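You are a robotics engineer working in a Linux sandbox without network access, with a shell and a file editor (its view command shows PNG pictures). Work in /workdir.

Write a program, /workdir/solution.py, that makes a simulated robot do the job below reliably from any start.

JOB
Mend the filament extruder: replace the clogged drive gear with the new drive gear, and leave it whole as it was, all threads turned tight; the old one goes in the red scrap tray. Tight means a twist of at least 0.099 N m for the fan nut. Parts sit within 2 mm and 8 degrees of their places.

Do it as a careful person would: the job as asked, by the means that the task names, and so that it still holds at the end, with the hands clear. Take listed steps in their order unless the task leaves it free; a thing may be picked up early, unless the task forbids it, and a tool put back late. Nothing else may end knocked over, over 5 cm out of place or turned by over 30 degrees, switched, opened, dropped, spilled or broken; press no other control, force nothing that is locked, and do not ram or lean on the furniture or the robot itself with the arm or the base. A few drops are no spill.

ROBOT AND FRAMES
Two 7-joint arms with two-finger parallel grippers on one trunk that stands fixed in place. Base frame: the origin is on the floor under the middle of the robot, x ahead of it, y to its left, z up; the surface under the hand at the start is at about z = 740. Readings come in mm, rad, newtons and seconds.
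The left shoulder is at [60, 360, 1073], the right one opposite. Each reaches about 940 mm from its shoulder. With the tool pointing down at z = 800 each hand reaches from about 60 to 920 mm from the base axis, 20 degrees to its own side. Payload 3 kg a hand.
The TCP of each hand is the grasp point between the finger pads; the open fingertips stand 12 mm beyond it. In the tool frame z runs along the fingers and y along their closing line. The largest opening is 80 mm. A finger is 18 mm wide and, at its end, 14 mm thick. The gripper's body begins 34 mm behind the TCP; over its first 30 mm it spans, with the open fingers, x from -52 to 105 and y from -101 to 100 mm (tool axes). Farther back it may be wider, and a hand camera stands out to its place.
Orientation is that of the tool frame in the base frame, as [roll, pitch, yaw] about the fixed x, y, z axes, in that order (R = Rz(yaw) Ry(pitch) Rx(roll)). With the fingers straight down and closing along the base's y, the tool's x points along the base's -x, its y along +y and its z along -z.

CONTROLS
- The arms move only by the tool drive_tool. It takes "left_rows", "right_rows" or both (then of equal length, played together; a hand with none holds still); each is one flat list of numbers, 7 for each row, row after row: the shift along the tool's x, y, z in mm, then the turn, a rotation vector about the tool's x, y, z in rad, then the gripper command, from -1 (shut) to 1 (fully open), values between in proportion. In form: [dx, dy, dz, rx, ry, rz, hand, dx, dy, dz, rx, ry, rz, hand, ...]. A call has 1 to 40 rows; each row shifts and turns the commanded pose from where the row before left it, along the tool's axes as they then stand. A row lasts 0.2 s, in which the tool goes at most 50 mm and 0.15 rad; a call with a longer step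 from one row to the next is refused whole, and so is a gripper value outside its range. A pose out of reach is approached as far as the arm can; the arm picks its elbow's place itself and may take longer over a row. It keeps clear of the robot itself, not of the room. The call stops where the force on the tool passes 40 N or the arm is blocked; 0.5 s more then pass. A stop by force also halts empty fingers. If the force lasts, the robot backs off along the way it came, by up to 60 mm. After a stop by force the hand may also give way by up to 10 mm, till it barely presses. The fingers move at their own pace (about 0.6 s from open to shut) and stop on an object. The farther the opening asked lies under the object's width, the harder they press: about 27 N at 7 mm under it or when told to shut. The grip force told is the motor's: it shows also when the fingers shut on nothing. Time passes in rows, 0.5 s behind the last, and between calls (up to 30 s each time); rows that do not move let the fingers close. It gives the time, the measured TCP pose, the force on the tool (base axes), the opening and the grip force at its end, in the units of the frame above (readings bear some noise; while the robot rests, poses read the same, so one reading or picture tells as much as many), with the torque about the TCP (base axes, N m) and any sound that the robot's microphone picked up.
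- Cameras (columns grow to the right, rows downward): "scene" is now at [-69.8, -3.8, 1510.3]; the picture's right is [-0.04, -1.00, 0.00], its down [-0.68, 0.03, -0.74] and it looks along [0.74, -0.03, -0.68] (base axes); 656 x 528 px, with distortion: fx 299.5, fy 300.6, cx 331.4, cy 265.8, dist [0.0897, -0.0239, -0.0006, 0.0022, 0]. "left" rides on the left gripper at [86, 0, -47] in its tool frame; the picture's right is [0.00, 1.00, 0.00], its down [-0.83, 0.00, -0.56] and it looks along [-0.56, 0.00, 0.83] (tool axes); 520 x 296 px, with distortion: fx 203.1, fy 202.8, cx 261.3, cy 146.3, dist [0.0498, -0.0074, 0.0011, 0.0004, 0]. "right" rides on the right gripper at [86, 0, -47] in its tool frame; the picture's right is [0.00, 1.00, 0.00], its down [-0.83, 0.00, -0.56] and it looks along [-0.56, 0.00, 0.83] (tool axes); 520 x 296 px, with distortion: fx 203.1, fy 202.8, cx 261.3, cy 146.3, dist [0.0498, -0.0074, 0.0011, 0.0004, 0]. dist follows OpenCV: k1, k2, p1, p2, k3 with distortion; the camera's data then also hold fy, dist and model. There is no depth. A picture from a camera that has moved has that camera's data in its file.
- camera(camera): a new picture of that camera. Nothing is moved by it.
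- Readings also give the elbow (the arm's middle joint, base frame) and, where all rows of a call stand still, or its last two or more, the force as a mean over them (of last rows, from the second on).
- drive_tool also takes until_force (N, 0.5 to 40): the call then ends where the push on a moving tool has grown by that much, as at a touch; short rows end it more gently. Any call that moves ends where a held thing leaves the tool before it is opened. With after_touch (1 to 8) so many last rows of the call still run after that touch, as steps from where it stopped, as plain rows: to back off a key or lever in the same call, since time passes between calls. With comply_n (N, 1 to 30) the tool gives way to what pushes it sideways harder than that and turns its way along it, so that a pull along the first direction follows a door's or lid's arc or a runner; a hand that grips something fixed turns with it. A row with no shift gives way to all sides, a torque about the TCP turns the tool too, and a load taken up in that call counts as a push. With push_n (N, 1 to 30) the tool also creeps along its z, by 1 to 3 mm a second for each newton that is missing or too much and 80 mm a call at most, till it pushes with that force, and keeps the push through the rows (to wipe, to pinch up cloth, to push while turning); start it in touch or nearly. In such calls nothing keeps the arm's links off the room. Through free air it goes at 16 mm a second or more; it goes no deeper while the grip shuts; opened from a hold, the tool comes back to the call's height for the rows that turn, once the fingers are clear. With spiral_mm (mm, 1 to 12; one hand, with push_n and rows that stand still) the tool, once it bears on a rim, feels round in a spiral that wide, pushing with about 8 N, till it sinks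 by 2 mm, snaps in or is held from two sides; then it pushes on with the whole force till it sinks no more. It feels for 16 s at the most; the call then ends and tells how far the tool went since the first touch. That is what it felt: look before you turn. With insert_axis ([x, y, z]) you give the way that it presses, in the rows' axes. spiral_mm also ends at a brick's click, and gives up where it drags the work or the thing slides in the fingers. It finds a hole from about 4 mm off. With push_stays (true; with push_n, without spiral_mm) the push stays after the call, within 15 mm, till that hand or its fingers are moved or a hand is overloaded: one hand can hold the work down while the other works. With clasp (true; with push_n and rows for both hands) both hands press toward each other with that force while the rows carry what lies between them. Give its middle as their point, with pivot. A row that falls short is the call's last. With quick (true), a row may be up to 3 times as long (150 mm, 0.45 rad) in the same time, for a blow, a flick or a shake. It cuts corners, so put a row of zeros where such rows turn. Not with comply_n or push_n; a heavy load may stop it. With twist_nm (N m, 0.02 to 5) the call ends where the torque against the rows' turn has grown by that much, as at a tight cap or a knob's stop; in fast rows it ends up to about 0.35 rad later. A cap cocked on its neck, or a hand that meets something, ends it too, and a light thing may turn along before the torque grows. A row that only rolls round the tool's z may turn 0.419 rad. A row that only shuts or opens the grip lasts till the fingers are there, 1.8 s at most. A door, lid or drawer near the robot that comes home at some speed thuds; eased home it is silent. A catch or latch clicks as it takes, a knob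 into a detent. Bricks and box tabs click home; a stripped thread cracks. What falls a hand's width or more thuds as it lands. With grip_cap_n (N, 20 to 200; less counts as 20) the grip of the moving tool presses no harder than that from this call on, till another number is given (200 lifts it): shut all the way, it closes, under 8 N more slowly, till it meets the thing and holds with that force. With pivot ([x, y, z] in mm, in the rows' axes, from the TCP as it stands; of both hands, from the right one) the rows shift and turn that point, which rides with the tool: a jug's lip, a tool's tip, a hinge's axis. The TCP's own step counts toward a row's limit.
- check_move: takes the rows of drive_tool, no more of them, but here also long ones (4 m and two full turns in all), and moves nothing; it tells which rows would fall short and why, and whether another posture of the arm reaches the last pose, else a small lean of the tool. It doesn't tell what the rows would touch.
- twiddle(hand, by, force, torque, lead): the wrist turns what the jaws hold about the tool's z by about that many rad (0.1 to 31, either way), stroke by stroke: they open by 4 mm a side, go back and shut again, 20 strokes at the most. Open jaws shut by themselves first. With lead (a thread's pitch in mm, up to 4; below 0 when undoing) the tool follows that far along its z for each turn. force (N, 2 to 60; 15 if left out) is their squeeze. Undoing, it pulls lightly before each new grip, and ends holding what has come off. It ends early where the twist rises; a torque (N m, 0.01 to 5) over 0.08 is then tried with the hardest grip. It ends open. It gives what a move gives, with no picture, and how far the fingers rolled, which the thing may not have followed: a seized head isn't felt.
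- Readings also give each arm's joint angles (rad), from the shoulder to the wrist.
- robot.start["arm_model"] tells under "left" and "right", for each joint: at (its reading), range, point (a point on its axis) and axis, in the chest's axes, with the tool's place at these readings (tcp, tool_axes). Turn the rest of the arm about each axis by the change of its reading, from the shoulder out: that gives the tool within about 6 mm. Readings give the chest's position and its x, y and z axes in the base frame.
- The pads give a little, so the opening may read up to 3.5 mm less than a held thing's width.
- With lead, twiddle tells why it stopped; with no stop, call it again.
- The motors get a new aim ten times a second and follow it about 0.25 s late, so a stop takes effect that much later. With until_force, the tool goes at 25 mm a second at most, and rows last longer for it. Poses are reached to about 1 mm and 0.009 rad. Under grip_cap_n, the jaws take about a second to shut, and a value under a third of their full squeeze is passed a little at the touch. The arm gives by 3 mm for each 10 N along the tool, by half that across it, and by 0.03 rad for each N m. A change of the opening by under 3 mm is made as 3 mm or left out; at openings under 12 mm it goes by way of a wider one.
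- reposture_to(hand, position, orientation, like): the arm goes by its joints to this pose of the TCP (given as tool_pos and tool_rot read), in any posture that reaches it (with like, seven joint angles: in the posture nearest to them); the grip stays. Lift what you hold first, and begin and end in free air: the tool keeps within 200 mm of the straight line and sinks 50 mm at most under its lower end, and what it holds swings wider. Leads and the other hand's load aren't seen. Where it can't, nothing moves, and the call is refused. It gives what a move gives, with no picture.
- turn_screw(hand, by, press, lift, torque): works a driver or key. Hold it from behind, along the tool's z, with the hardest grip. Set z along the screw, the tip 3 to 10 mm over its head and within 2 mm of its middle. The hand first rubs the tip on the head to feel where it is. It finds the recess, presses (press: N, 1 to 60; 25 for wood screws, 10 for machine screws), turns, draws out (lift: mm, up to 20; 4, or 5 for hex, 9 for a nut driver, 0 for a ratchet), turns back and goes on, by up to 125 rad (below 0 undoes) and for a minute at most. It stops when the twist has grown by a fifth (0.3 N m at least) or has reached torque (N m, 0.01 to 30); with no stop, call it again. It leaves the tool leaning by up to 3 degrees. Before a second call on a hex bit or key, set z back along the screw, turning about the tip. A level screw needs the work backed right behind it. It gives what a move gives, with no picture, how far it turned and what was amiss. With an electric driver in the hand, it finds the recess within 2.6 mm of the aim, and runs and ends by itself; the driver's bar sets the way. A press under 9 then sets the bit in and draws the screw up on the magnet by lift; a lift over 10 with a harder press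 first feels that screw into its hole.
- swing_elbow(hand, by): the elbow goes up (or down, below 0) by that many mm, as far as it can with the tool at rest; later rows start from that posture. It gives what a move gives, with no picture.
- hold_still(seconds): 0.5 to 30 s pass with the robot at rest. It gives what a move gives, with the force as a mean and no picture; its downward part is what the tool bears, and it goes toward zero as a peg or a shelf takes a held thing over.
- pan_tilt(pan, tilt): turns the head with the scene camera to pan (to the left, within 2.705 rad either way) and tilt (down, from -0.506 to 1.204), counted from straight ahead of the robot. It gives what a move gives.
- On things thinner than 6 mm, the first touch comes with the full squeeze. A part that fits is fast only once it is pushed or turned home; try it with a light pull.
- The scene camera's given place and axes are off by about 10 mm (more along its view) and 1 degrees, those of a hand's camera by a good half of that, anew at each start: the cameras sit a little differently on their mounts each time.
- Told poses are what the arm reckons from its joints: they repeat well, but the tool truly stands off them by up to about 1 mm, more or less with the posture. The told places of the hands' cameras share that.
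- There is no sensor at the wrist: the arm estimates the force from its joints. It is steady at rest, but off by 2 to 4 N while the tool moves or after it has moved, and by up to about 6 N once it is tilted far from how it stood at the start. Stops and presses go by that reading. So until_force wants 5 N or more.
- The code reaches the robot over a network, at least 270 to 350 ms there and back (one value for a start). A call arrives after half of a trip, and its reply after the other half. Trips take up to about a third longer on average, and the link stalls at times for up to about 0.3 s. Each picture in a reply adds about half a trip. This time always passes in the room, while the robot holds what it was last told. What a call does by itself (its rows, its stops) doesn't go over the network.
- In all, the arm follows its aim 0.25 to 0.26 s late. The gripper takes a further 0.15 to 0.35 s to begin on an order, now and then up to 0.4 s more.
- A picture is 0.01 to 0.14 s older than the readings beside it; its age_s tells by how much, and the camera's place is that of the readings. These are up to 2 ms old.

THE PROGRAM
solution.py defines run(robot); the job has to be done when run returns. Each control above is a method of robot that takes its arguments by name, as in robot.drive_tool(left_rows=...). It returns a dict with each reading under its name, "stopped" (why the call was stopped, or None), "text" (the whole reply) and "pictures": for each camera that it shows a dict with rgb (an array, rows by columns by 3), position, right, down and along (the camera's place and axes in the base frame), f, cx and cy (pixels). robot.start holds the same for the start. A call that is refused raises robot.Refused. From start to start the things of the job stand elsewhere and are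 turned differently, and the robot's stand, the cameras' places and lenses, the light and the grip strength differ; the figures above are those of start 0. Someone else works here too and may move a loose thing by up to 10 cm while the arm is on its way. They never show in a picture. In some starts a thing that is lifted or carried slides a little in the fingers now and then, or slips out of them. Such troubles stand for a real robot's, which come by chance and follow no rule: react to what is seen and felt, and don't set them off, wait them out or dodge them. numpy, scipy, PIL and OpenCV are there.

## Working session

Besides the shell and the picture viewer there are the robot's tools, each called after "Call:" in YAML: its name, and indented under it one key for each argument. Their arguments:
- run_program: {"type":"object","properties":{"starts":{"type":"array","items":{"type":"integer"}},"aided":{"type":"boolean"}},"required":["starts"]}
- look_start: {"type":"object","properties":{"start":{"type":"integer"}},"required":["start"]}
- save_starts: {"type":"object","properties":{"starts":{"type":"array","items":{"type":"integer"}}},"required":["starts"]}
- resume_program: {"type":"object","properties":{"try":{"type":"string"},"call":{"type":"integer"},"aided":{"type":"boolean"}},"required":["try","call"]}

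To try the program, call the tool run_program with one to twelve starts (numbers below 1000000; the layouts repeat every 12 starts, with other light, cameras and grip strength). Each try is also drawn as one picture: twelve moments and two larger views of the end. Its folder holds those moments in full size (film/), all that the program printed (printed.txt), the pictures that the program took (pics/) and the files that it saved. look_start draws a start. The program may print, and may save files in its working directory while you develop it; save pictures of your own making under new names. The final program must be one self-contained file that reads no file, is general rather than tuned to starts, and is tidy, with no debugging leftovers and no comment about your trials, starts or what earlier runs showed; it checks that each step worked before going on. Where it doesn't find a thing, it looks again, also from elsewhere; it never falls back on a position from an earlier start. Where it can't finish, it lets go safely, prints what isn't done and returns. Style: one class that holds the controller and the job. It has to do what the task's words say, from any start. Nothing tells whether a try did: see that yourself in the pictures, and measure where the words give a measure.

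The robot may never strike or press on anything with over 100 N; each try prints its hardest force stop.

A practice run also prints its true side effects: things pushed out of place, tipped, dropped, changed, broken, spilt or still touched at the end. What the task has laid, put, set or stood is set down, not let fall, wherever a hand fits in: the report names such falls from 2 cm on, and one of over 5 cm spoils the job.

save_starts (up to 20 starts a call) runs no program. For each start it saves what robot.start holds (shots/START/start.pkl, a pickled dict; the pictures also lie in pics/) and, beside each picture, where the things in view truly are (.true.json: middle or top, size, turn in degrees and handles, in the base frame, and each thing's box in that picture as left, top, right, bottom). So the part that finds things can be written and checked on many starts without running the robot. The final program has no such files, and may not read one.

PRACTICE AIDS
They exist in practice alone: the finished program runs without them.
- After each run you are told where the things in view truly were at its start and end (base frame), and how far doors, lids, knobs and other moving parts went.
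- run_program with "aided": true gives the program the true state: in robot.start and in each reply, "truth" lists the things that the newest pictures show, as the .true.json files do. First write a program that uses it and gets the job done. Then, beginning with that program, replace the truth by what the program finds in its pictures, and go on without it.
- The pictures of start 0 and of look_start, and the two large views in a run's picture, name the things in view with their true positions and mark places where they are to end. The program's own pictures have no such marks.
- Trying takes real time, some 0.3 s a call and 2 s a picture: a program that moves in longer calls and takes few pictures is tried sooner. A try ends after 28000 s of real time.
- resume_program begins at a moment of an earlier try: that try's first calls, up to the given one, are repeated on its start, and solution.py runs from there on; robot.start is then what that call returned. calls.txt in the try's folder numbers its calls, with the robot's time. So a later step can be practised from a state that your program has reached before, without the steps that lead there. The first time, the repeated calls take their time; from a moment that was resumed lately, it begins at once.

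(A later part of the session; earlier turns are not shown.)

```bash
cd /workdir/dev; ls; cat mk.sh; wc -l p1.py p2.py probe.py inj.py
```

```text
base.py
cal.pkl
crop.py
dv.py
ed.py
inj.py
ld.py
mk.sh
mock.py
model.pkl
mont.py
old
p1.py
p2.py
plan.py
plan2.py
plan3.py
plan4.py
probe.py
rec.py
st.py
t1.py
t2.py
t3.py
t4.py
t5.py
t6.py
t7.py
t8.py
vis.py
x1.py
#!/bin/bash
cd /workdir/dev; if [ "$1" = final ]; then cat p1.py p2.py > ../solution.py; else cat p1.py p2.py probe.py $1 > ../solution.py; fi; python -m py_compile ../solution.py && wc -l ../solution.py
  484 p1.py
  802 p2.py
  109 probe.py
   24 inj.py
 1419 total
```

```bash
cd /workdir/dev; cat p1.py
```

```text
"""Replaces the clogged drive gear of the filament extruder.

Edge models of the kit are fitted to the hand cameras' pictures. All places are kept in the
station's frame: origin on the board under the motor shaft, x away from the nozzle, z up (mm).
"""
from contextlib import suppress
from itertools import product
from types import SimpleNamespace as Record

import cv2
import numpy as np
from numpy.linalg import norm
from scipy.ndimage import maximum_filter1d
from scipy.optimize import least_squares
from scipy.spatial.transform import Rotation

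UP = np.array([0.0, 0.0, 1.0])
LEVEL = np.eye(3)
DOWN = np.diag([-1.0, 1.0, -1.0])


# ---------------------------------------------------------------- poses

def turned(vector):
    return Rotation.from_rotvec(vector).as_matrix()


def turn_of(rot):
    return Rotation.from_matrix(rot).as_rotvec()


def yawed(angle):
    return turned(UP * angle)


def wrapped(angle):
    return (angle + np.pi) % (2 * np.pi) - np.pi


def placed(pos=(0, 0, 0), rot=LEVEL, solid=None):
    return Record(pos=np.array(pos, float), rot=rot, solid=solid)


def moved(thing, pos, rot=None):
    return Record(**{**vars(thing), "pos": np.array(pos, float), "rot": thing.rot if rot is None else rot})


def raised(thing, height):
    return moved(thing, thing.pos + UP * height)


def carried(frame, thing):
    """The thing, given in the frame's coordinates, in those that the frame is given in."""
    return moved(thing, frame.pos + frame.rot @ thing.pos, frame.rot @ thing.rot)


def within(frame, thing):
    """The thing in the frame's coordinates."""
    return moved(thing, (thing.pos - frame.pos) @ frame.rot, frame.rot.T @ thing.rot)


def inverse(frame):
    return within(frame, placed())


def spread(thing, points):
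    return points @ thing.rot.T + thing.pos


def posed(stance):
    """The tool's pose for a stance: place, yaw, and tilt about x and y."""
    return placed(stance[:3], turned((*stance[4:6], 0)) @ yawed(stance[3]) @ DOWN)


# ---------------------------------------------------------------- shapes

def line(a, b, step=2.0):
    """Points along a straight edge, each with the edge's direction."""
    a, b = np.array(a, float), np.array(b, float)
    count = max(2, int(norm(b - a) / step))
    along = (np.arange(count)[:, None] + 0.5) / count
    return np.c_[a + along * (b - a), np.tile((b - a) / norm(b - a), (count, 1))]


def ring(x, y, z, radius):
    count = max(12, int(radius) * 4)
    a = (np.arange(count) + 0.5) * 2 * np.pi / count
    return np.c_[x + radius * np.cos(a), y + radius * np.sin(a), np.full(count, z), -np.sin(a), np.cos(a), 0 * a]


def box_edges(box, step=2.0):
    low, high = box[0::2], box[1::2]
    edges = []
    for k in range(3):
        i, j = (k + 1) % 3, (k + 2) % 3
        if high[k] - low[k] > 2.5:
            for u in {low[i], high[i]}:
                for v in {low[j], high[j]}:
                    a, b = np.zeros(3), np.zeros(3)
                    a[[i, j, k]] = u, v, low[k] + 0.7
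                    b[[i, j, k]] = u, v, high[k] - 0.7
                    edges.append(line(a, b, step))
    return np.vstack(edges)


def shape(boxes=(), rods=(), marks=(), dull_boxes=(), dull_rods=()):
    """A solid of boxes (x0, x1, y0, y1, z0, z1) and upright rods (x, y, radius, z0, z1).

    Marks are further edges. Dull pieces take up room, but have no edges to go by.
    """
    def rims(boxes, rods, step):
        return [np.zeros((0, 6)), *(box_edges(box, step) for box in boxes),
                *(ring(x, y, z, radius) for x, y, radius, *ends in rods for z in ends)]

    all_boxes, all_rods = [*boxes, *dull_boxes], [*rods, *dull_rods]
    return Record(edges=np.vstack([*rims(boxes, rods, 2.0), *marks]), sides=list(rods),
                  boxes=np.array(all_boxes, float).reshape(-1, 6), rods=all_rods,
                  cloud=np.vstack(rims(all_boxes, all_rods, 5.0))[:, :3])


def outline(solid, eye):
    edges = [solid.edges]
    for x, y, radius, z0, z1 in solid.sides:
        distance = np.hypot(eye[0] - x, eye[1] - y)
        if distance > 1.5 * radius:
            for side in (-1, 1):
                a = np.arctan2(eye[1] - y, eye[0] - x) + side * np.arccos(radius / distance)
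                u, v = x + radius * np.cos(a), y + radius * np.sin(a)
                edges.append(line((u, v, z0 + 0.7), (u, v, z1 - 0.7), 1.5))
    return np.vstack(edges)


def crossing(box, points, rays, grow):
    """Where the rays from the points enter and leave the box."""
    rays = np.where(abs(rays) < 1e-9, 1e-9, rays)
    a, b = (box[0::2] - grow - points) / rays, (box[1::2] + grow - points) / rays
    return np.minimum(a, b).max(1), np.maximum(a, b).min(1)


def hides(solid, points, eye, grow=-0.15):
    """Which of the points the solid hides from the eye (all in the solid's frame)."""
    rays = eye - points
    hidden = np.zeros(len(points), bool)
    for box in solid.boxes:
        enter, leave = crossing(box, points, rays, grow)
        hidden |= np.maximum(enter, 0) < np.minimum(leave, 1)
    flat = (rays[:, :2] ** 2).sum(1) + 1e-9
    for x, y, radius, z0, z1 in solid.rods:
        off = points[:, :2] - (x, y)
        half = (off * rays[:, :2]).sum(1)
        root = np.sqrt(np.maximum(half ** 2 - flat * ((off ** 2).sum(1) - (radius + grow) ** 2), 0))
        enter, leave = crossing(np.array([z0, z1]), points[:, 2:], rays[:, 2:], grow)
        hidden |= np.maximum(enter, (-half - root) / flat).clip(0) < np.minimum(leave, (root - half) / flat).clip(max=1)
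    return hidden


def covered(things, points, eye, grow):
    hidden = np.zeros(len(points), bool)
    for thing in things:
        hidden |= hides(thing.solid, (points - thing.pos) @ thing.rot, (eye - thing.pos) @ thing.rot, grow)
    return hidden


def over(box, points, grow=0.0):
    return ((points[..., :2] > np.subtract(box[0:4:2], grow)) & (points[..., :2] < np.add(box[1:4:2], grow))).all(-1)


def finger_boxes(inner, outer):
    """The room that the fingers take up at openings from inner to outer."""
    return [(-width, width, *sorted((side * (inner / 2 + near), side * (outer / 2 + far))), back, front)
            for side in (-1, 1) for width, near, far, back, front in ((9.5, -0.5, 15, -9, 12.3), (13, 4, 27, -45, -6))]


def corners_of(box):
    return np.array([(x, y, z) for x in box[:2] for y in box[2:4] for z in box[4:]], float)


def floor_under(points):
    return 0.0 if over(MAT_BOX, points, 3).any() else TABLE[5]


def lift_needed(boxes, pose, cloud, margin):
    """How far boxes that ride on the pose have to rise to be clear of the floor and of the cloud."""
    points, lifts = (cloud - pose.pos) @ pose.rot, []
    for box in np.array(boxes, float):
        enter, leave = crossing(box, points, -pose.rot[2], margin)
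        corners = spread(pose, corners_of(box))
        lifts.append(leave[enter < leave].max(initial=floor_under(corners) + margin / 3 - corners[:, 2].min()))
    return max(lifts)


# ---------------------------------------------------------------- pictures

def make_view(picture):
    """A picture with its camera, posed as the robot tells it. Blinds are what the hand itself puts in the way."""
    image = cv2.GaussianBlur(picture["rgb"].astype(np.float32), (0, 0), 0.6)
    axes = np.array([picture["right"], picture["down"], picture["along"]]).T
    return Record(image=image, slope=(cv2.Sobel(image, -1, 1, 0) / 8, cv2.Sobel(image, -1, 0, 1) / 8),
                  lens=np.array([[picture["f"], 0, picture["cx"]], [0, picture["fy"], picture["cy"]], [0, 0, 1]]),
                  dist=np.array(picture["dist"], float), blinds=[],
                  pos=np.array(picture["position"], float), rot=turned(turn_of(axes)))


def corrected(view, error):
    """The view shifted and turned along its own axes by the error of its camera's mount."""
    return moved(view, view.pos + view.rot @ error[:3], view.rot @ turned(error[3:]))


def project(view, points):
    local = (points - view.pos) @ view.rot
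    depth = np.maximum(local[..., 2], 1.0)
    x, y = local[..., 0] / depth, local[..., 1] / depth
    k1, k2, p1, p2, k3 = view.dist
    r = np.minimum(x * x + y * y, 3.5)
    gain = 1 + r * (k1 + r * (k2 + r * k3))
    flat = np.stack([x * gain + 2 * p1 * x * y + p2 * (r + 2 * x * x),
                     y * gain + 2 * p2 * x * y + p1 * (r + 2 * y * y)], -1)
    return flat * np.diag(view.lens)[:2] + view.lens[:2, 2]


def on_level(view, pixels, z):
    flat = cv2.undistortPoints(np.array(pixels, float).reshape(-1, 1, 2), view.lens, view.dist).reshape(-1, 2)
    rays = np.c_[flat, np.ones(len(flat))] @ view.rot.T
    return view.pos + rays * (z - view.pos[2]) / np.minimum(rays[:, 2:], -1e-3)


def sample(image, pixels, mode=cv2.INTER_LINEAR):
    pixels = pixels.astype(np.float32)
    return cv2.remap(image, pixels[..., 0], pixels[..., 1], mode, borderMode=cv2.BORDER_REPLICATE)


def in_picture(view, pixels):
    height, width = view.image.shape[:2]
    return (pixels > 2).all(-1) & (pixels < (width - 3, height - 3)).all(-1)


def seen_edges(view, thing, others):
    """The thing's edge points that show in the view, with their pixels and the normals there."""
    eye = within(thing, view).pos
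    edges = outline(thing.solid, eye)
    edges = edges[~hides(thing.solid, edges[:, :3], eye)]
    points = spread(thing, edges[:, :3])
    pixels = project(view, points)
    shows = in_picture(view, pixels) & ~covered([*others, *view.blinds], points, view.pos, 0.5)
    points, pixels = points[shows], pixels[shows]
    along = project(view, points + 0.1 * edges[shows, 3:] @ thing.rot.T) - pixels
    return Record(view=view, points=points, pixels=pixels, shown=shows.sum() / max(len(shows), 1),
                  normals=along[:, ::-1] * (1, -1) / (norm(along, axis=1)[:, None] + 1e-9))


def sightings(views, thing, others):
    """The thing's edges in each of the views that shows enough of them."""
    return [seen for seen in (seen_edges(view, thing, others) for view in views) if len(seen.points) > 12]


def edge_score(view, pixels, normals):
    """How well rows of pixels lie on edges of the picture that run the expected way."""
    gx, gy = (sample(slope, pixels) for slope in view.slope)
    nx, ny = normals[:, :1].astype(np.float32), normals[:, 1:].astype(np.float32)
    across, along = norm(gx * nx + gy * ny, axis=-1), norm(gx * ny - gy * nx, axis=-1)
    return ((across - 0.6 * along) / (across + along + 10)).mean(-1)


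def nearest_edges(view, pixels, normals, reach):
    """How far along each normal the picture has an edge, and how much that is worth."""
    steps = np.arange(-reach - 1, reach + 1.01, 0.5)
    track = pixels[:, None] + steps[:, None] * normals[:, None]
    aside = (normals[:, ::-1] * (0.8, -0.8))[:, None]
    colours = sum(sample(view.image, track + k * aside, cv2.INTER_CUBIC) for k in (-1, 0, 1)) / 3
    slope = norm(colours[:, 2:] - colours[:, :-2], axis=2)
    before, peak, after, steps = slope[:, :-2], slope[:, 1:-1], slope[:, 2:], steps[2:-2]
    merit = (peak >= before) * (peak >= after) * np.minimum(peak, 60) * np.exp(-(steps / reach) ** 2)
    best = np.arange(len(pixels)), merit.argmax(1)
    bend = np.minimum(before[best] - 2 * peak[best] + after[best], -1e-6)
    weight = np.clip((peak[best] - 3) / 15, 0, 1) * (merit[best] > 0)
    return np.where(weight > 0, steps[best[1]] + 0.25 * (before[best] - after[best]) / bend, 0), weight


def search(views, thing, others, span, step=0.7, turns=(0.0,)):
    """The thing shifted on its level and turned about the upright, as it fits the pictures best."""
    steps = np.arange(-round(span / step), round(span / step) + 1) * step
    shifts = np.array([(x, y, 0) for x in steps for y in steps])
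    fits = []
    for turn in turns:
        fit, scores = moved(thing, thing.pos, yawed(turn) @ thing.rot), -1e-6 * norm(shifts, axis=1)
        for seen in sightings(views, fit, others):
            some = slice(None, None, 1 + len(seen.points) // 200)
            scores += edge_score(seen.view, project(seen.view, seen.points[some] + shifts[:, None]), seen.normals[some])
        fit.pos, fit.score = fit.pos + shifts[scores.argmax()], scores.max() / len(views)
        fits.append(fit)
    return max(fits, key=lambda fit: fit.score)


def edge_pulls(seen, pivot, reach):
    """For each edge point: how a shift and a turn move it across the edge, how far off it is, and its weight."""
    pull = 100 * np.stack([((project(seen.view, seen.points + 0.01 * e) - seen.pixels) * seen.normals).sum(1) for e in LEVEL], 1)
    return pull, np.cross(seen.points - pivot, pull), *nearest_edges(seen.view, seen.pixels, seen.normals, reach)


def refine(views, thing, others, slack, axes=LEVEL, reaches=(2.0, 1.5, 1.2)):
    """Pulls the thing's edges onto the pictures'; slack is how far it may shift and turn along the axes."""
    change, prior, fit = np.zeros(6), 1 / np.square(slack), moved(thing, thing.pos)
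    sights = sightings(views, fit, others)
    for reach in reaches:
        if sights:
            shift, turn, miss, weight = map(np.concatenate, zip(*(edge_pulls(seen, fit.pos, reach) for seen in sights)))
            slopes, step = np.c_[shift @ axes, turn @ axes], np.zeros(6)
            for _ in range(6):
                trusted = slopes.T * weight / (1 + ((miss - slopes @ step) / (reach / 3)) ** 2)
                step = np.linalg.solve(trusted @ slopes + np.diag(prior), trusted @ miss - prior * change)
            change += step
            fit = moved(thing, thing.pos + axes @ change[:3], turned(axes @ change[3:]) @ thing.rot)
            sights = sightings(views, fit, others)
    fit.sights, fit.count = sights, sum(len(seen.points) for seen in sights)
    fit.score = sum(edge_score(seen.view, seen.pixels[None], seen.normals)[0] * len(seen.points) / fit.count for seen in sights)
    return fit


def tinted(colours, tint):
    r, g, b = np.moveaxis(colours, -1, 0)
    return {"orange": lambda: (r > 1.4 * g) & (g > 1.4 * b) & (g > 0.3 * r) & (r > 50),
            "brass": lambda: (r > 1.5 * b) & (g > 1.4 * b) & (g > 0.55 * r),
            "brown": lambda: (r > 1.1 * g) & (g > 1.15 * b) & (r < 2.1 * g),
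            "red": lambda: (r > 2 * g) & (r > 1.8 * b) & (g < 1.5 * b + 5),
            "blue": lambda: (b > 1.45 * r) & (b > 1.25 * g),
            "teal": lambda: (g > 1.2 * r) & (b > 1.15 * r) & (b < 1.2 * g),
            "grey": lambda: np.ptp(colours, axis=-1) < 0.22 * colours.max(-1) + 5}[tint]()


def share(view, pixels, tint, scales=(0.2, 0.4, 0.55, 0.7, 0.85)):
    """How much of the area that the pixels outline has the tint."""
    middle = pixels.mean(0)
    return tinted(sample(view.image, middle + np.multiply.outer(scales, pixels - middle)), tint).mean()


def tint_of(fit, tint):
    return sum(share(seen.view, seen.pixels, tint) * len(seen.points) / fit.count for seen in fit.sights)


def overlap(fit, tint, others):
    """How well the thing's silhouette and the tinted area round it agree, from 0 to 1."""
    both = either = 1
    for seen in fit.sights:
        view, low, high = seen.view, seen.pixels.min(0) - 6, seen.pixels.max(0) + 6
        pixels = np.mgrid[low[0]:high[0], low[1]:high[1]].reshape(2, -1).T[::1 + int(np.prod(high - low) // 20000)]
        ground = on_level(view, pixels, -20)
        free = ~covered([*others, *view.blinds], ground, view.pos, 1)
        inside, marked = covered([fit], ground, view.pos, 0), tinted(sample(view.image, pixels[None])[0], tint)
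        both, either = both + (free & inside & marked).sum(), either + (free & (inside | marked)).sum()
    return both / either


def roughness(fit, z0, z1):
    """How speckled the side of a round thing looks between these heights."""
    radius, total = fit.solid.rods[0][2], 0
    for seen in fit.sights:
        eye = within(fit, seen.view).pos
        angles = np.arctan2(eye[1], eye[0]) + np.linspace(-1, 1, 25)
        skin = np.array([[(radius * np.cos(a), radius * np.sin(a), z) for a in angles] for z in np.arange(z0, z1 + 0.1)])
        light = sample(np.log(seen.view.image[..., 0] + 20), project(seen.view, spread(fit, skin)), cv2.INTER_CUBIC)
        total += abs(np.diff(light, 2, axis=0)).mean()
    return total


def hub_contrast(fit):
    """Over the views that show a face of the fan: whether its hub is light where the top is, and dark where the bottom is."""
    total = 0
    for seen in fit.sights:
        eye = within(fit, seen.view).pos - UP * 5
        hub, rim = (np.median(sample(seen.view.image, project(seen.view, spread(fit, ring(0, 0, 10 * (eye[2] > 0), radius)[None, :, :3]))))
                    for radius in (4, 19))
        total += eye[2] / norm(eye) * (np.log((hub + 5) / (rim + 5)) - 0.55)
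    return total


def patches(mask, least):
    """The pixels of each connected patch of the mask."""
    joined = cv2.morphologyEx(mask.astype(np.uint8), cv2.MORPH_CLOSE, np.ones((3, 3), np.uint8))
    count, labels, stats, _ = cv2.connectedComponentsWithStats(joined)
    return [np.argwhere(labels == k)[:, ::-1].astype(float) for k in range(1, count) if stats[k, 4] >= least]


# ---------------------------------------------------------------- the kit

BOARD_HEIGHT = 748.0
STUDS = ((-15.5, 15.5), (15.5, -15.5))
STUD_TOP, SHAFT_TOP, NUT_PERCH, MAT = 106.0, 60.0, 103.3, 0.55
MAT_BOX = (-108.4, 187.8, -257.8, 257.8, MAT, MAT)
TABLE = (-330, 186, -380, 350, -8, -8)
LABEL = (-105, -92.5, 149.6, 250.2, MAT, MAT)
CORNERS = [(a, b) for a in (1, -1) for b in (1, -1)]
RAILS = [(90.3, 140.3, y - 4, y + 4, MAT, 7.4) for y in (74, 96, 144, 166, 214, 236)]
CRADLE = [(*sorted((a * x0, a * x1)), *sorted((b * y0, b * y1)), MAT, 21.8) for a, b in CORNERS
          for x0, x1, y0, y1 in ((7.7, 27.4, 21.8, 27.4), (21.8, 27.4, 7.7, 21.8))]
STATION = shape(
    boxes=[*CRADLE, *RAILS, (-26.7, -21.3, -17.7, 4.6, 40, 55.8), (-19.4, 10.1, -19.7, -10.9, 40, 48.7),
           (-45.9, -34.1, -12.7, 0.7, MAT, 38), (-69.6, -58.1, -13.4, 5.5, 39.4, 53.2), (-19.1, -12.8, -42.2, -20, 41.1, 48.6)],
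    rods=[(-30, -130, 8.8, MAT, 3.0), *((x, y, *rod) for x, y in STUDS for rod in ((4.3, 40, 63), (1.7, 63, 103.5)))],
    marks=[box_edges(MAT_BOX, 6), box_edges(LABEL, 4), box_edges((-21, 21, -21, 21, 39.4, 39.4))],
    dull_boxes=[(-20.6, 20.6, -20.6, 20.6, 0, 39.3), (-54, -26.8, -15, 1.5, 39, 56), (-59, -54, -10, -4, 44, 50),
                (-77, -69.7, -10, -4, 43, 50)],
    dull_rods=[(-30, -130, 2.5, 3, 14), (0, 0, 2.5, 40, SHAFT_TOP), *((x, y, 1.5, 103.5, STUD_TOP) for x, y in STUDS)])
RIM = shape([(-110, 190, -260, 260, -8, 0)])
BACKDROP = line((205, -300, 170), (205, 300, 170), 10)[:, :3]
GRILLE = np.vstack([ring(0, 0, z, radius) for radius in (17.2, 13.7, 11.7, 9.2, 7.2, 4.7) for z in (0, 5)])
GUARD = shape([(-20, 20, -20, 20, 0, 5)],
              marks=[GRILLE[(abs(GRILLE[:, :2]) > 1.4).all(1)], *(ring(15.5 * a, 15.5 * b, z, 2.15) for a, b in CORNERS for z in (0, 5))])
FAN = shape([(-20, 20, -20, 20, 0, 10)],
            marks=[*(ring(0, 0, z, radius) for z, radius in ((10, 7.3), (10, 7.3), (10, 18), (0, 18))),
                   *(ring(15.5 * a, 15.5 * b, z, 2.3) for a, b in CORNERS for z in (0, 10)),
                   *(line((2 * a, 1.1 * b, 0), (17 * a, 1.1 * b, 0)) for a, b in CORNERS),
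                   *(line((1.1 * a, 2 * b, 0), (1.1 * a, 17 * b, 0)) for a, b in CORNERS)])
FINS = [((19.9, -10.5, 3), (19.9, -10.5, 11), (19.9, 20, 11), (19.9, 20, 0)), ((11, -10.5, 11), (11, 20, 11))]
SINK = shape(rods=[(x, y, 4.6, 3, 11) for x, y in STUDS],
             marks=[*(ring(x, y, z, 2.3) for x, y in STUDS * 2 for z in (0, 11)), box_edges((-20, 20, -20, 20, 0, 0)),
                    *(line(a, b) * (s, s, 1, s, s, 1) for fin in FINS for a, b in zip(fin, fin[1:]) for s in (1, -1))],
             dull_boxes=[(-19.9, 11, -20, 10.5, 0, 11), (-11, 19.9, -10.5, 20, 0, 11), (-20, 20, -20, 20, 0, 3)])
SPACER = shape(rods=[(0, 0, 6, 0, 10)], marks=[ring(0, 0, z, 2.3) for z in (0, 10)])
NUT = shape(rods=[(0, 0, 7.9, 4, 12.4), (0, 0, 5, 0, 4)], marks=[ring(0, 0, 13, 2.1), ring(0, 0, 0, 2.2)] * 2)
GEAR = shape(rods=[(0, 0, 5.9, 0, 20.8)], marks=[ring(0, 0, z, 2.7) for z in (0, 21)] * 2)
TRAY = shape(marks=[box_edges((-45, 45, -35, 35, 0, 22), 4), box_edges((-41, 41, -31, 31, 4, 22), 4)],
             dull_boxes=[(-45, 45, -35, 35, 0, 4), (-45, -41, -35, 35, 0, 22), (41, 45, -35, 35, 0, 22),
                         (-45, 45, -35, -31, 0, 22), (-45, 45, 31, 35, 0, 22)])
WHOLE = Record(**{**vars(STATION), "edges": np.vstack([STATION.edges, GUARD.edges + (0, 0, 94, 0, 0, 0)]),
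                  "boxes": np.vstack([STATION.boxes, [(-20, 20, -20, 20, 63, 74), (-20, 20, -20, 20, 84, 99)]]),
                  "rods": [*STATION.rods, *((x, y, *rod) for x, y in STUDS for rod in ((6, 74, 84), (8, 99, 113)))]})


def spot_station(view):
    """The whole extruder's rough pose in a view, by the guard's orange and the heater block's blue."""
    found = []
    for guard in patches(tinted(view.image, "orange"), 40):
        top = on_level(view, guard, BOARD_HEIGHT + 99).mean(0)
        for block in patches(tinted(view.image, "blue"), 10):
            away = (top - on_level(view, block, BOARD_HEIGHT + 50).mean(0))[:2]
            if abs(norm(away) - 64) < 25 and share(view, block, "teal", scales=(3, 4, 5)) > 0.2:
                found.append((len(guard) * len(block), top - UP * 99, np.arctan2(away[1], away[0]) - 0.06))
    if not found:
        return None
    _, pos, yaw = max(found, key=lambda pair: pair[0])
    return placed(pos, yawed(yaw), WHOLE)


def register(view, guess, others):
    """The station's pose as the view has it, from a rough guess."""
    fits = []
    for nearer in (-18, -9, 0, 9, 18):
        trial = moved(guess, guess.pos - nearer * view.rot[:, 2])
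        trial = search([view], trial, others, 10, 1.3, np.linspace(-0.18, 0.18, 9))
        fits.append(refine([view], trial, others, (5, 5, 5, 0.02, 0.02, 0.04), reaches=(5, 4, 3, 2, 1.5, 1.2)))
    return max(fits, key=lambda fit: fit.score)


def solve_mount(shots, station, slack):
    """The mount's error and the station's pose that agree best with the shots, and how far each shot is off.

    A shot is a told view with the station's pose in the camera's frame.
    """
    corners = corners_of((-60, 60, -60, 60, 0, 110))

    def shifted(values):
        return moved(station, station.pos + values[6:9], turned(values[9:]) @ station.rot)

    def gaps(values):
        true = spread(shifted(values), corners)
        return np.array([spread(carried(corrected(view, values[:6]), seen), corners) - true for view, seen in shots])

    scale = np.r_[5, 5, 12, 0.015, 0.015, 0.015, slack]
    best = least_squares(lambda values: np.r_[gaps(values).ravel(), values / scale], np.zeros(12), x_scale=scale, loss="soft_l1").x
    return best[:6], shifted(best), norm(gaps(best), axis=2).mean(1)


def strays(view, known, tint):
    """The pixels of each thing that lies on or near the mat and is none of the known ones."""
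    marked = norm(np.concatenate(view.slope, -1), axis=-1) > 8
    rows, columns = np.nonzero(marked if tint == "grey" else marked | tinted(view.image, tint))
    points = on_level(view, np.c_[columns, rows], 0)
    odd = over(TABLE, points) & (over(MAT_BOX, points, -4) | ~over(MAT_BOX, points, 11)) & ~over(LABEL, points, 4)
    odd[odd] = ~covered([*known, *view.blinds], points[odd], view.pos, 3.5)
    mask = np.zeros(view.image.shape[:2], np.uint8)
    mask[rows[odd], columns[odd]] = 1
    for pixel in seen_edges(view, placed(solid=RIM), []).pixels:
        cv2.circle(mask, pixel.round().astype(int), 4, 0, -1)
    return patches(mask, 20)
```

```bash
cd /workdir/dev; sed -n 1,420p p2.py
```

```text
# ---------------------------------------------------------------- the robot and the job

HAND = [(-23, 23, -102, 102, -66, -34), (-32, 32, -102, 102, -105, -60), (-53, -25, -18, 18, -82, -43),
        (72, 106, -14, 14, -70, -33), (30, 80, -8, 8, -100, -50), (-50, 50, -92, 92, -160, -105),
        (-75, 75, -75, 75, -260, -160)]
HAND_CORNERS = np.vstack([corners_of(box) for box in HAND + finger_boxes(0, 0)])
CAMERA, SIGHT_LINE = np.array([86.0, 0.0, -47.0]), np.array([-0.56, 0.0, 0.83])
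REACH = 702.0
WRIST_MIDDLE, WRIST_PLAY = -0.785, 2.6
GRIP_CAP = 32
TIGHT, PITCH = 0.11, 0.7
GOOD_FIT, SEATED, WEAK_MATCH, SURE_MATCH = 0.3, 1.4, 0.68, 0.95
FLAT_SLACK, FREE_SLACK = (2, 2, 0.001, 0.001, 0.001, 0.1), (3, 3, 2, 0.15, 0.15, 0.15)
CARRY, SHAFT_GRIP = 25, 69.4
TRIES = 8
PICK_LEANS, DROP_LEANS = (0, -0.2, 0.2, -0.42, 0.45, 0.65, 0.85), np.linspace(-0.63, 0.91, 23)
BITES = [(x, 0, z) for z in (6, 9, 11, 13) for x in (0, -4, 4, -7, 7)]
WIDE_REACHES = (4, 3, 2, 1.5, 1.2)
NUDGES = [(0, 0), (0.9, 0), (-0.9, 0), (0, 0.9), (0, -0.9), (1.8, 0), (-1.8, 0)]


def told_tool(readings, arm):
    return placed(readings[f"{arm.name}_tool_pos"], Rotation.from_euler("xyz", readings[f"{arm.name}_tool_rot"]).as_matrix())


def make_grip(pose, width, opening):
    """The tool's pose in a part's frame, with the part's width there and the opening that goes round it."""
    return Record(pos=pose.pos, rot=pose.rot, width=width, opening=opening)


def make_part(name, solid, tint, seat=None, symmetry=16, opening=24, rise=13.6, yaw=0.0, tip=STUD_TOP):
    """A loose thing; at is its pose, in the tool's frame while it is held, and None while it is lost."""
    low, high = solid.cloud.min(0), solid.cloud.max(0)
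    seat, width = seat and placed(seat, yawed(yaw), solid), high[0] - low[0]
    return Record(name=name, solid=solid, tint=tint, width=width, height=high[2], box=np.ravel([low, high], "F"),
                  turns=np.arange(symmetry) * 2 * np.pi / symmetry, round=symmetry > 4, reversible=solid is SPACER or solid is GUARD,
                  grip=make_grip(posed((0, 0, rise, -np.pi / 2, 0, 0)), width, opening), seat=seat, tip=tip,
                  at=seat, seated=bool(seat), tight=False, last=np.array([0.0, -60.0, 0.0]))


def alike(part, pose):
    """The poses in which the part is as good as in the given one, the least turned first."""
    poses = [moved(pose, pose.pos, pose.rot @ yawed(turn)) for turn in part.turns]
    return sorted(poses, key=lambda each: round(norm(turn_of(each.rot)), 3))


def upright(pose):
    return pose.rot[2, 2] > 0.998


def threaded(part):
    """Whether the part is on its studs or its shaft, right down or not."""
    return bool(part.seat) and np.array_equal(part.at.pos[:2], part.seat.pos[:2])


def credible(part, fit):
    return fit if fit.score > GOOD_FIT and tint_of(fit, part.tint) > 0.12 else None


def resting(part, spot, rot):
    """The part turned so, with its middle over the spot and its lowest point at the spot's height."""
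    middle = rot[:, 2] * part.height / 2
    return placed(spot - (*middle[:2], (part.solid.cloud @ rot[2]).min()), rot, part.solid)


def ends_mistaken(fit):
    """Tells the ends of parts whose outline does not: a lying gear by its teeth, the fan by the light hub on its top."""
    if fit.solid is GEAR:
        return fit.rot[2, 2] < 0.8 and roughness(fit, 12, 19) > roughness(fit, 2, 9)
    return fit.solid is FAN and hub_contrast(fit) < 0


def recognise(part, views, others, spot, span, slant):
    """How the part stands, lies or leans near the spot, or None if the views do not show it there.

    The spot was seen along a slanting line, and shifts by the slant for each mm that the part's middle is higher.
    """
    tips = [0.0] if part.solid is TRAY else [0.0, 0.3, 0.6, 0.94, 1.25, np.pi / 2]
    tips += [] if part.solid is TRAY or part.solid is GEAR or part.reversible else [np.pi - tip for tip in tips[:-1]]
    fits = []
    for tip in tips:
        flat = np.sin(tip) < 0.01
        turns = (0,) if flat and part.round else np.arange(0, part.turns[1] if flat else 2 * np.pi, 0.25 if part.round else 0.1)
        rots = [yawed(turn) @ turned((tip, 0, 0)) @ yawed(spin) for turn in turns
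                for spin in ((0, np.pi / 2) if part.solid is SINK and not flat else (0,))]
        guesses = [resting(part, spot + slant * np.ptp(part.solid.cloud @ rot[2]) / 2, rot) for rot in rots]
        found = [search(views, guess, others, span, 0.9 + part.width / 60) for guess in guesses]
        steady = flat or tip == np.pi / 2
        for guess in sorted(found, key=lambda fit: -fit.score)[:5]:
            fit = refine(views, guess, others, FLAT_SLACK if steady else FREE_SLACK, reaches=WIDE_REACHES)
            fit.worth = (fit.score * (1 + sum(seen.shown for seen in fit.sights) / len(views)) / 2
                         + 0.7 * overlap(fit, part.tint, others) + 0.04 * steady + 0.015 * (tip == 0))
            if credible(part, fit) and fit.worth > WEAK_MATCH:
                fits.append(fit)
    best = max(fits, key=lambda fit: fit.worth, default=None)
    return moved(best, spread(best, UP * part.height), best.rot @ DOWN) if best and ends_mistaken(best) else best


def release_from(part, grip):
    """The best way to set the part down from this grip: upright if a lean of the tool allows, else on its side.

    Gives what that costs, the part's turn in the fingers (rot) and once it has settled (rest), and how far it drops.
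    """
    ups = np.c_[np.sin(DROP_LEANS), 0 * DROP_LEANS, -np.cos(DROP_LEANS)]
    drops = np.maximum(0, (spread(inverse(grip), part.solid.cloud) @ ups.T).min(0) - (HAND_CORNERS @ ups.T).min(0) + 1.1)
    own = ups @ grip.rot.T
    sides = own * (1, 1, 0) * (part.round | (abs(own) == abs(own[:, :2]).max(1)[:, None])) + (1e-9, 0, 0)
    feet = np.array([0 * own + UP, sides / norm(sides, axis=1)[:, None], 0 * own - UP])
    slants, tipping = np.arccos((feet * own).sum(2).clip(-1, 1)), np.arctan2(part.width, part.height)
    topples = slants > np.array([[tipping], [np.pi / 2 - tipping], [tipping]]) / 2
    costs = np.array([[0], [2], [0 if part.reversible else 4]]) + 8 * topples + slants + 0.04 * drops + 0.1 * abs(DROP_LEANS)
    foot, lean = np.unravel_index(costs.argmin(), costs.shape)
    rot = DOWN @ turned((0, DROP_LEANS[lean], 0)) @ grip.rot.T
    settling = np.cross(rot @ feet[foot, lean], UP) / np.sinc(slants[foot, lean] / np.pi)
    return Record(cost=costs.min(), rot=rot, rest=turned(settling) @ rot, drop=drops[lean])


def odd_grips(part, rot):
    """Grips for the part turned so, other than the plain one; those that best help to stand it up come first."""
    own_up, grips, bites = rot[2], [], BITES
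    square = [LEVEL[0], LEVEL[1], -LEVEL[0], -LEVEL[1]]
    if part.round and abs(own_up[2]) < 0.998:
        square = [side * np.cross(own_up, UP) / norm(own_up[:2]) for side in (1, -1)]
        bites = [bite for bite in BITES if bite[2] < 12]
    # Fingers that shut askew on a thing turn it, so those grips are a last resort.
    lines = [(across, 0) for across in (*square, UP, -UP)]
    lines += [(yawed(turn)[0] @ rot, 0 if part.round and abs(own_up[2]) > 0.998 else 4) for turn in np.arange(16) * np.pi / 8]
    for across, skew in lines:
        if abs(across @ own_up) < 0.45:
            ahead = np.cross(own_up, across) / norm(np.cross(own_up, across))
            width = np.ptp(part.solid.cloud @ across)
            for lean, bite, slide in product(PICK_LEANS, bites, (0,) if part.round or skew else (0, -11, 11)):
                axes = np.c_[ahead, across, np.cross(ahead, across)] @ turned((0, lean, 0))
                middle = UP * part.height / 2 + slide * ahead * (1, 1, 0)
                grip = make_grip(placed(middle - axes @ bite, axes), width, width + 8)
                risk = 0.1 * abs(lean) + 0.004 * abs(slide) + 0.003 * (bite[0] ** 2 + (bite[2] - 6) ** 2) + abs(across @ own_up)
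                if (spread(grip, HAND_CORNERS) @ own_up).min() > (part.solid.cloud @ own_up).min() + 0.5:
                    grip.cost = release_from(part, grip).cost + risk + skew * (1 + width / part.width / 4)
                    grips.append(grip)
    return sorted(grips, key=lambda grip: grip.cost)


class Mender:
    def __init__(self, robot):
        self.robot, self.readings, self.troubles = robot, robot.start, (RuntimeError, robot.Refused)
        self.arms = [Record(name=name, side=side, shoulder=placed((60, 360 * side, 1073)), opening=80.0,
                            error=np.zeros(6), calibrated=False) for name, side in (("left", 1), ("right", -1))]
        self.arm = self.worker = self.arms[0]
        self.frame = self.station = placed((700, 0, BOARD_HEIGHT))
        self.held = self.grip = self.gap = self.aim = None
        self.balked = []
        self.stack = [
            *(make_part("fan nut", NUT, "brass", (x, y, 99), opening=25, rise=14.3) for x, y in STUDS),
            make_part("fan guard", GUARD, "orange", (0, 0, 94), 4, 52, 13.4),
            make_part("fan", FAN, "grey", (0, 0, 84), 4, 52),
            *(make_part("spacer", SPACER, "grey", (x, y, 74)) for x, y in STUDS),
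            make_part("heat sink", SINK, "grey", (0, 0, 63), 2, 52)]
        self.old_gear, self.new_gear = (make_part(f"{age} gear", GEAR, tint, (0, 0, 40), 16, 20, rise, np.pi / 4, SHAFT_TOP)
                                        for age, tint, rise in (("clogged", "brown", 29.4), ("new", "brass", 24.4)))
        self.new_gear.at, self.new_gear.seated = None, False
        self.tray = make_part("scrap tray", TRAY, "red", symmetry=2)
        self.parts = [*self.stack, self.old_gear, self.new_gear, self.tray]
        self.rebuild = [self.new_gear, *self.stack[::-1]]

    # ------------------------------------------------------------ readings and geometry

    def reading(self, name):
        return np.array(self.readings[f"{self.arm.name}_{name}"], float)

    def tool(self):
        return within(self.frame, told_tool(self.readings, self.arm))

    def easy_yaw(self, arm, pos, wrist=WRIST_MIDDLE):
        """The tool's yaw at that place with the wrist at that angle."""
        away = pos - within(self.frame, arm.shoulder).pos
        return np.arctan2(away[1], away[0]) + arm.side * wrist

    def stance(self, arm, pose, wrist=WRIST_MIDDLE):
        axis = np.cross(pose.rot[:, 2], UP)
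        tilt = axis * np.arctan2(norm(axis), -pose.rot[2, 2]) / max(norm(axis), 1e-9)
        near = self.easy_yaw(arm, pose.pos, wrist)
        return np.r_[pose.pos, near + wrapped(turn_of(turned(-tilt) @ pose.rot @ DOWN)[2] - near), tilt[:2]]

    def present_stance(self):
        return self.stance(self.arm, self.tool(), self.reading("joint angles")[6])

    def overreach(self, arm, pose):
        wrist = within(pose, within(self.frame, arm.shoulder)).pos + UP * 207
        return np.hypot(norm(wrist[:2]) - 88, wrist[2]) - REACH

    def wrist_allows(self, arm, pose):
        return abs(self.stance(arm, pose)[3] - self.easy_yaw(arm, pose.pos)) < WRIST_PLAY - 0.15

    def scenery(self, but=None):
        """The station and the things that stand at known places."""
        return [placed(solid=STATION), *(part.at for part in self.parts if part.at and part is not but and part is not self.held)]

    def cloud(self, but=None):
        return np.vstack([BACKDROP, *(spread(thing, thing.solid.cloud) for thing in self.scenery(but))])

    def lift_to_clear(self, pose, cloud, opening):
        """How far the pose is too low for the hand and its load to pass over things."""
        lift = lift_needed(HAND + finger_boxes(0, max(opening, self.arm.opening)), pose, cloud, 8)
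        return max(0, lift, lift_needed([self.held.box], carried(pose, self.held.at), cloud, 8) if self.held else 0)

    def above(self, pose, height=0):
        pose = raised(pose, height)
        return raised(pose, self.lift_to_clear(pose, self.cloud(), 0))

    def can_work(self, arm, pose, part, cloud, rough=False):
        """Whether the arm can have its hand in that grip, shut on the part or open round it; unless rough, in sight of it."""
        return (self.overreach(arm, pose) < 0 and self.wrist_allows(arm, pose)
                and not any(norm((pose.pos - bad.pos)[:2]) < 9 and norm(turn_of(pose.rot.T @ bad.rot)) < 0.3 for bad in self.balked)
                and lift_needed(HAND + finger_boxes(pose.width, pose.opening), pose, cloud, 1.5 if rough else 3) <= 0
                and (rough or not covered(self.scenery(part), pose.pos[None] - UP * 8, spread(raised(pose, 15), CAMERA), 3)[0]))

    def holding(self, goal):
        """The tool's pose that puts the held part there."""
        return carried(goal, inverse(self.held.at))

    # ------------------------------------------------------------ motion

    def play(self, steps, **options):
        """Drives the steps; tells whether they ran through without a touch."""
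        rows = [[*map(float, step), self.arm.opening / 40 - 1] for step in steps]
        for first in range(0, len(rows), 40):
            flat = [value for row in rows[first:first + 40] for value in row]
            self.readings = self.robot.drive_tool(**{f"{self.arm.name}_rows": flat}, grip_cap_n=GRIP_CAP, **options)
            if self.held and (self.reading("finger_gap") < self.gap - 3.5 or "left the tool" in str(self.readings["stopped"])):
                part, self.held = self.held, None
                self.forget(part, self.tool().pos)
                raise RuntimeError("it slipped out of the fingers")
            if self.readings["stopped"] and "until_force" not in options:
                raise RuntimeError(self.readings["stopped"])
            if self.readings["stopped"]:
                return False
        return True

    def follow(self, stances, speed, **options):
        here, steps = self.present_stance(), []
        for there in stances:
            count = int(np.ceil(max(norm((there - here)[:3]) / (0.2 * speed), norm((there - here)[3:]) / 0.14)))
            poses = [posed(stance) for stance in np.linspace(here, there, count + 1)]
            steps += [(*step.pos, *turn_of(step.rot)) for step in map(within, poses, poses[1:])]
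            here = there
        return self.play([*steps, np.zeros(6)], **options)

    def go(self, pose, speed=60, **options):
        return self.follow([self.stance(self.arm, pose, self.reading("joint angles")[6])], speed, **options)

    def travel(self, goal, opening=None):
        """Goes to the goal, over whatever is in the way and no higher than that needs."""
        opening = self.arm.opening if opening is None else opening
        start, end, cloud = self.present_stance(), self.stance(self.arm, goal), self.cloud()
        path = np.linspace(start, end, 2 + int(max(norm((end - start)[:2]) / 20, norm((end - start)[3:]) / 0.135)))
        if self.held:
            path[1:-1, 2] = min(start[2], end[2])
        need = maximum_filter1d([stance[2] + self.lift_to_clear(posed(stance), cloud, opening) for stance in path], 3)
        path[:, 2] = np.minimum(np.maximum.accumulate(need), np.maximum.accumulate(need[::-1])[::-1])
        if opening != self.arm.opening and self.lift_to_clear(posed(start), cloud, opening) > 3:
            self.follow(path[:1], 100)
        self.arm.opening, self.aim = opening, goal
        self.follow([*path, end], 110 if self.held else 200)
        if norm(self.tool().pos - goal.pos) > 6 or norm(turn_of(goal.rot.T @ self.tool().rot)) > 0.1:
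            raise RuntimeError("the hand did not get there")

    def set_fingers(self, opening):
        self.arm.opening = opening
        self.play([np.zeros(6)])

    def roll(self, angle):
        """Turns the tool about the upright by the angle, or as far as the wrist lets it."""
        wrist = self.reading("joint angles")[6]
        end = np.clip(wrist + self.arm.side * angle, WRIST_MIDDLE - WRIST_PLAY, WRIST_MIDDLE + WRIST_PLAY)
        count = 1 + int(abs(end - wrist) / 0.41)
        self.play([(0, 0, 0, 0, 0, self.arm.side * (wrist - end) / count)] * count)
        return self.arm.side * (end - wrist)

    def go_home(self):
        self.travel(within(self.frame, posed((420, 400 * self.arm.side, 1020, 0, 0, 0))))

    def use(self, arm):
        if arm is not self.arm:
            self.go_home()
            self.arm = arm
            if not arm.calibrated:
                self.calibrate()

    # ------------------------------------------------------------ seeing

    def snap(self):
        """A new view, posed from the tool's reading so that the camera and the fingers share one error."""
        arm, start = self.arm, self.robot.start
        pose = carried(told_tool(self.readings, arm), within(told_tool(start, arm), make_view(start["pictures"][arm.name])))
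        return moved(make_view(self.robot.camera(camera=arm.name)["pictures"][arm.name]), pose.pos, pose.rot)

    def blinds(self):
        """The fingers, and what they hold."""
        tool, gap = self.tool(), float(self.reading("finger_gap"))
        fingers = placed(tool.pos, tool.rot, shape(dull_boxes=finger_boxes(gap, gap)))
        return [fingers, carried(tool, self.held.at)] if self.held else [fingers]

    def look(self):
        """A new view, in the station's frame as that view has it. Loose things that it shows to be gone are forgotten."""
        view, self.frame = corrected(self.snap(), self.arm.error), self.station
        station, *others = self.scenery()
        view.blinds = self.blinds()
        fit = refine([within(self.frame, view)], station, others, (1.5, 1.5, 0.6, 0.003, 0.003, 0.006), reaches=(3, 2, 1.5, 1.2))
        self.frame = carried(self.frame, fit)
        if fit.score > 0.45 and fit.count > 500:
            self.station = carried(self.station, placed(fit.pos * (0.5, 0.5, 0), yawed(turn_of(fit.rot)[2] / 2)))
        view = within(self.frame, view)
        view.blinds = self.blinds()
        for part in self.parts:
            if part.at and not part.seated and part is not self.held and self.is_gone(part, view):
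                self.forget(part, part.at.pos)
        return view

    def is_gone(self, part, view):
        others, points = self.scenery(part), spread(part.at, part.solid.cloud)
        if not in_picture(view, project(view, points)).all() or covered(others + view.blinds, points, view.pos, 0.5).mean() > 0.3:
            return False
        fit = refine([view], part.at, others, (1.5, 1.5, 0.1, 0.001, 0.001, 0.02))
        return fit.count > 0 and fit.score < 0.15 and tint_of(fit, part.tint) < 0.3

    def face(self, target, distance, yaw):
        """Points the camera at the target, from as near to that yaw as gives a free sight."""
        options, cloud = [], self.cloud()
        for turn in np.arange(-6, 6) * np.pi / 6:
            pose = posed((*target, yaw + turn, 0, 0))
            pose = moved(pose, target - pose.rot @ (CAMERA + distance * SIGHT_LINE))
            short = max(0, self.overreach(self.arm, pose) + 5)
            inward = (within(self.frame, self.arm.shoulder).pos - pose.pos) * (1, 1, 0)
            pose = moved(pose, pose.pos + inward * 1.1 * short / norm(inward))
            lift = self.lift_to_clear(pose, cloud, 80)
            pose = raised(pose, lift)
            hidden = covered(self.scenery(), np.array([target]), spread(pose, CAMERA), 5)[0]
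            if self.wrist_allows(self.arm, pose):
                options.append((abs(turn) + (short + lift) / 40 + 5 * hidden, turn, pose))
        self.travel(min(options)[2], 0 if self.held else 80)

    def find_station(self):
        views = [make_view(self.robot.start["pictures"][arm.name]) for arm in self.arms]
        guess = next(filter(None, map(spot_station, views)), None)
        for arm in self.arms:
            for x, y in ((560, 60), (480, 260), (700, 150)):
                if not guess:
                    self.arm = arm
                    self.travel(within(self.frame, posed((x, y * arm.side, 1060, 0, 0, 0))))
                    guess = spot_station(self.snap())
                    self.go_home()
        if not guess:
            raise RuntimeError("the extruder is nowhere to be seen")
        self.frame = guess
        # The free half of the mat is on the left, so the left hand is the better worker.
        self.worker = min(self.arms, key=lambda arm: self.overreach(arm, posed((0, 0, 110, 0, 0, 0))) - 25 * arm.side)
        self.arm = self.other(self.worker)
        self.use(self.worker)

    def other(self, arm):
        return self.arms[arm is self.arms[0]]

    def calibrate(self):
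        """Finds how the camera sits on the hand, and for the worker also where the station is."""
        arm, first, known, shots = self.arm, self.arm is self.worker, self.frame, []
        slack = (30, 30, 0.2, 0.001, 0.001, 0.2) if first else (1, 1, 0.2, 0.001, 0.001, 0.002)
        # A shot is taken either from beside the station or from over it, with the wrist at some angle.
        plan = [(0, None), (100 * arm.side, None)]
        plan += [(-100 * arm.side, None), (0, 1.3), (0, 0.0), (0, -1.4), (0, -2.8)] if first else []
        for aside, wrist in plan * 2:
            if wrist is None:
                self.face(np.array([0, aside, 120]), 170, 0)
            else:
                inward = within(self.frame, arm.shoulder).pos * (0.03, 0.03, 0)
                self.travel(posed((*(inward + UP * 150), self.easy_yaw(arm, inward, wrist), 0, 0)))
            told = self.snap()
            view = corrected(told, arm.error)
            guess = (first and not shots and spot_station(view)) or self.frame
            others = [carried(self.frame, thing) for thing in self.blinds() + ([] if first else self.scenery()[1:])]
            fit = register(view, moved(placed(solid=WHOLE if first else STATION), guess.pos, guess.rot), others)
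            if fit.score > 0.4:
                shots.append((told, within(view, fit)))
                known = placed((*fit.pos[:2], BOARD_HEIGHT), yawed(turn_of(fit.rot)[2])) if first else known
                arm.error, self.frame, gaps = solve_mount(shots, known, slack)
                if len(shots) >= len(plan) and gaps.max() < 2:
                    arm.calibrated, self.station = True, self.frame
                    return
                if len(shots) >= len(plan):
                    shots.pop(gaps.argmax())
        raise RuntimeError(f"the {arm.name} camera does not recognise the extruder")

    def sight(self, part, guess, view, span):
        """The part's pose near the guess, or None if the view does not show it there."""
        others = self.scenery(part)
        turns = (0,) if part.round and upright(guess) else np.linspace(-0.03, 0.03, 5) * span
        return credible(part, refine([view], search([view], guess, others, span, turns=turns), others, FLAT_SLACK))

    def on_studs(self, part, view):
        """How far above its seat the part is on its studs or its shaft, or None if it is not on them."""
        others, heights = self.scenery(part), np.arange(0, part.tip - part.seat.pos[2] + 1, 2.0)
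        fits = [refine([view], raised(part.seat, height), others, (0.3, 0.3, 2, 0.001, 0.001, 0.02)) for height in heights]
        # A spacer cannot hang on its stud, and the heat sink's fins can mimic one that does.
        fits = [fit for fit in fits if credible(part, fit) and (part.solid is not SPACER or fit.pos[2] < part.seat.pos[2] + SEATED)]
        return max(fits, key=lambda fit: fit.score).pos[2] - part.seat.pos[2] if fits else None

    def check_seat(self, part):
        """Takes the part to be where a new view shows it on its studs; tells whether that is right down."""
        self.face(part.seat.pos + UP * (part.height + 6), 110, self.present_stance()[3])
        height = self.on_studs(part, self.look())
        if height is None:
            self.forget(part, part.seat.pos)
        elif height < SEATED:
            part.at, part.seated = part.seat, True
        else:
            part.at, part.seated, part.tight = raised(part.seat, height), part.solid is NUT, False
        return part.at is part.seat

    def confirm(self, part, span, rough=False):
```

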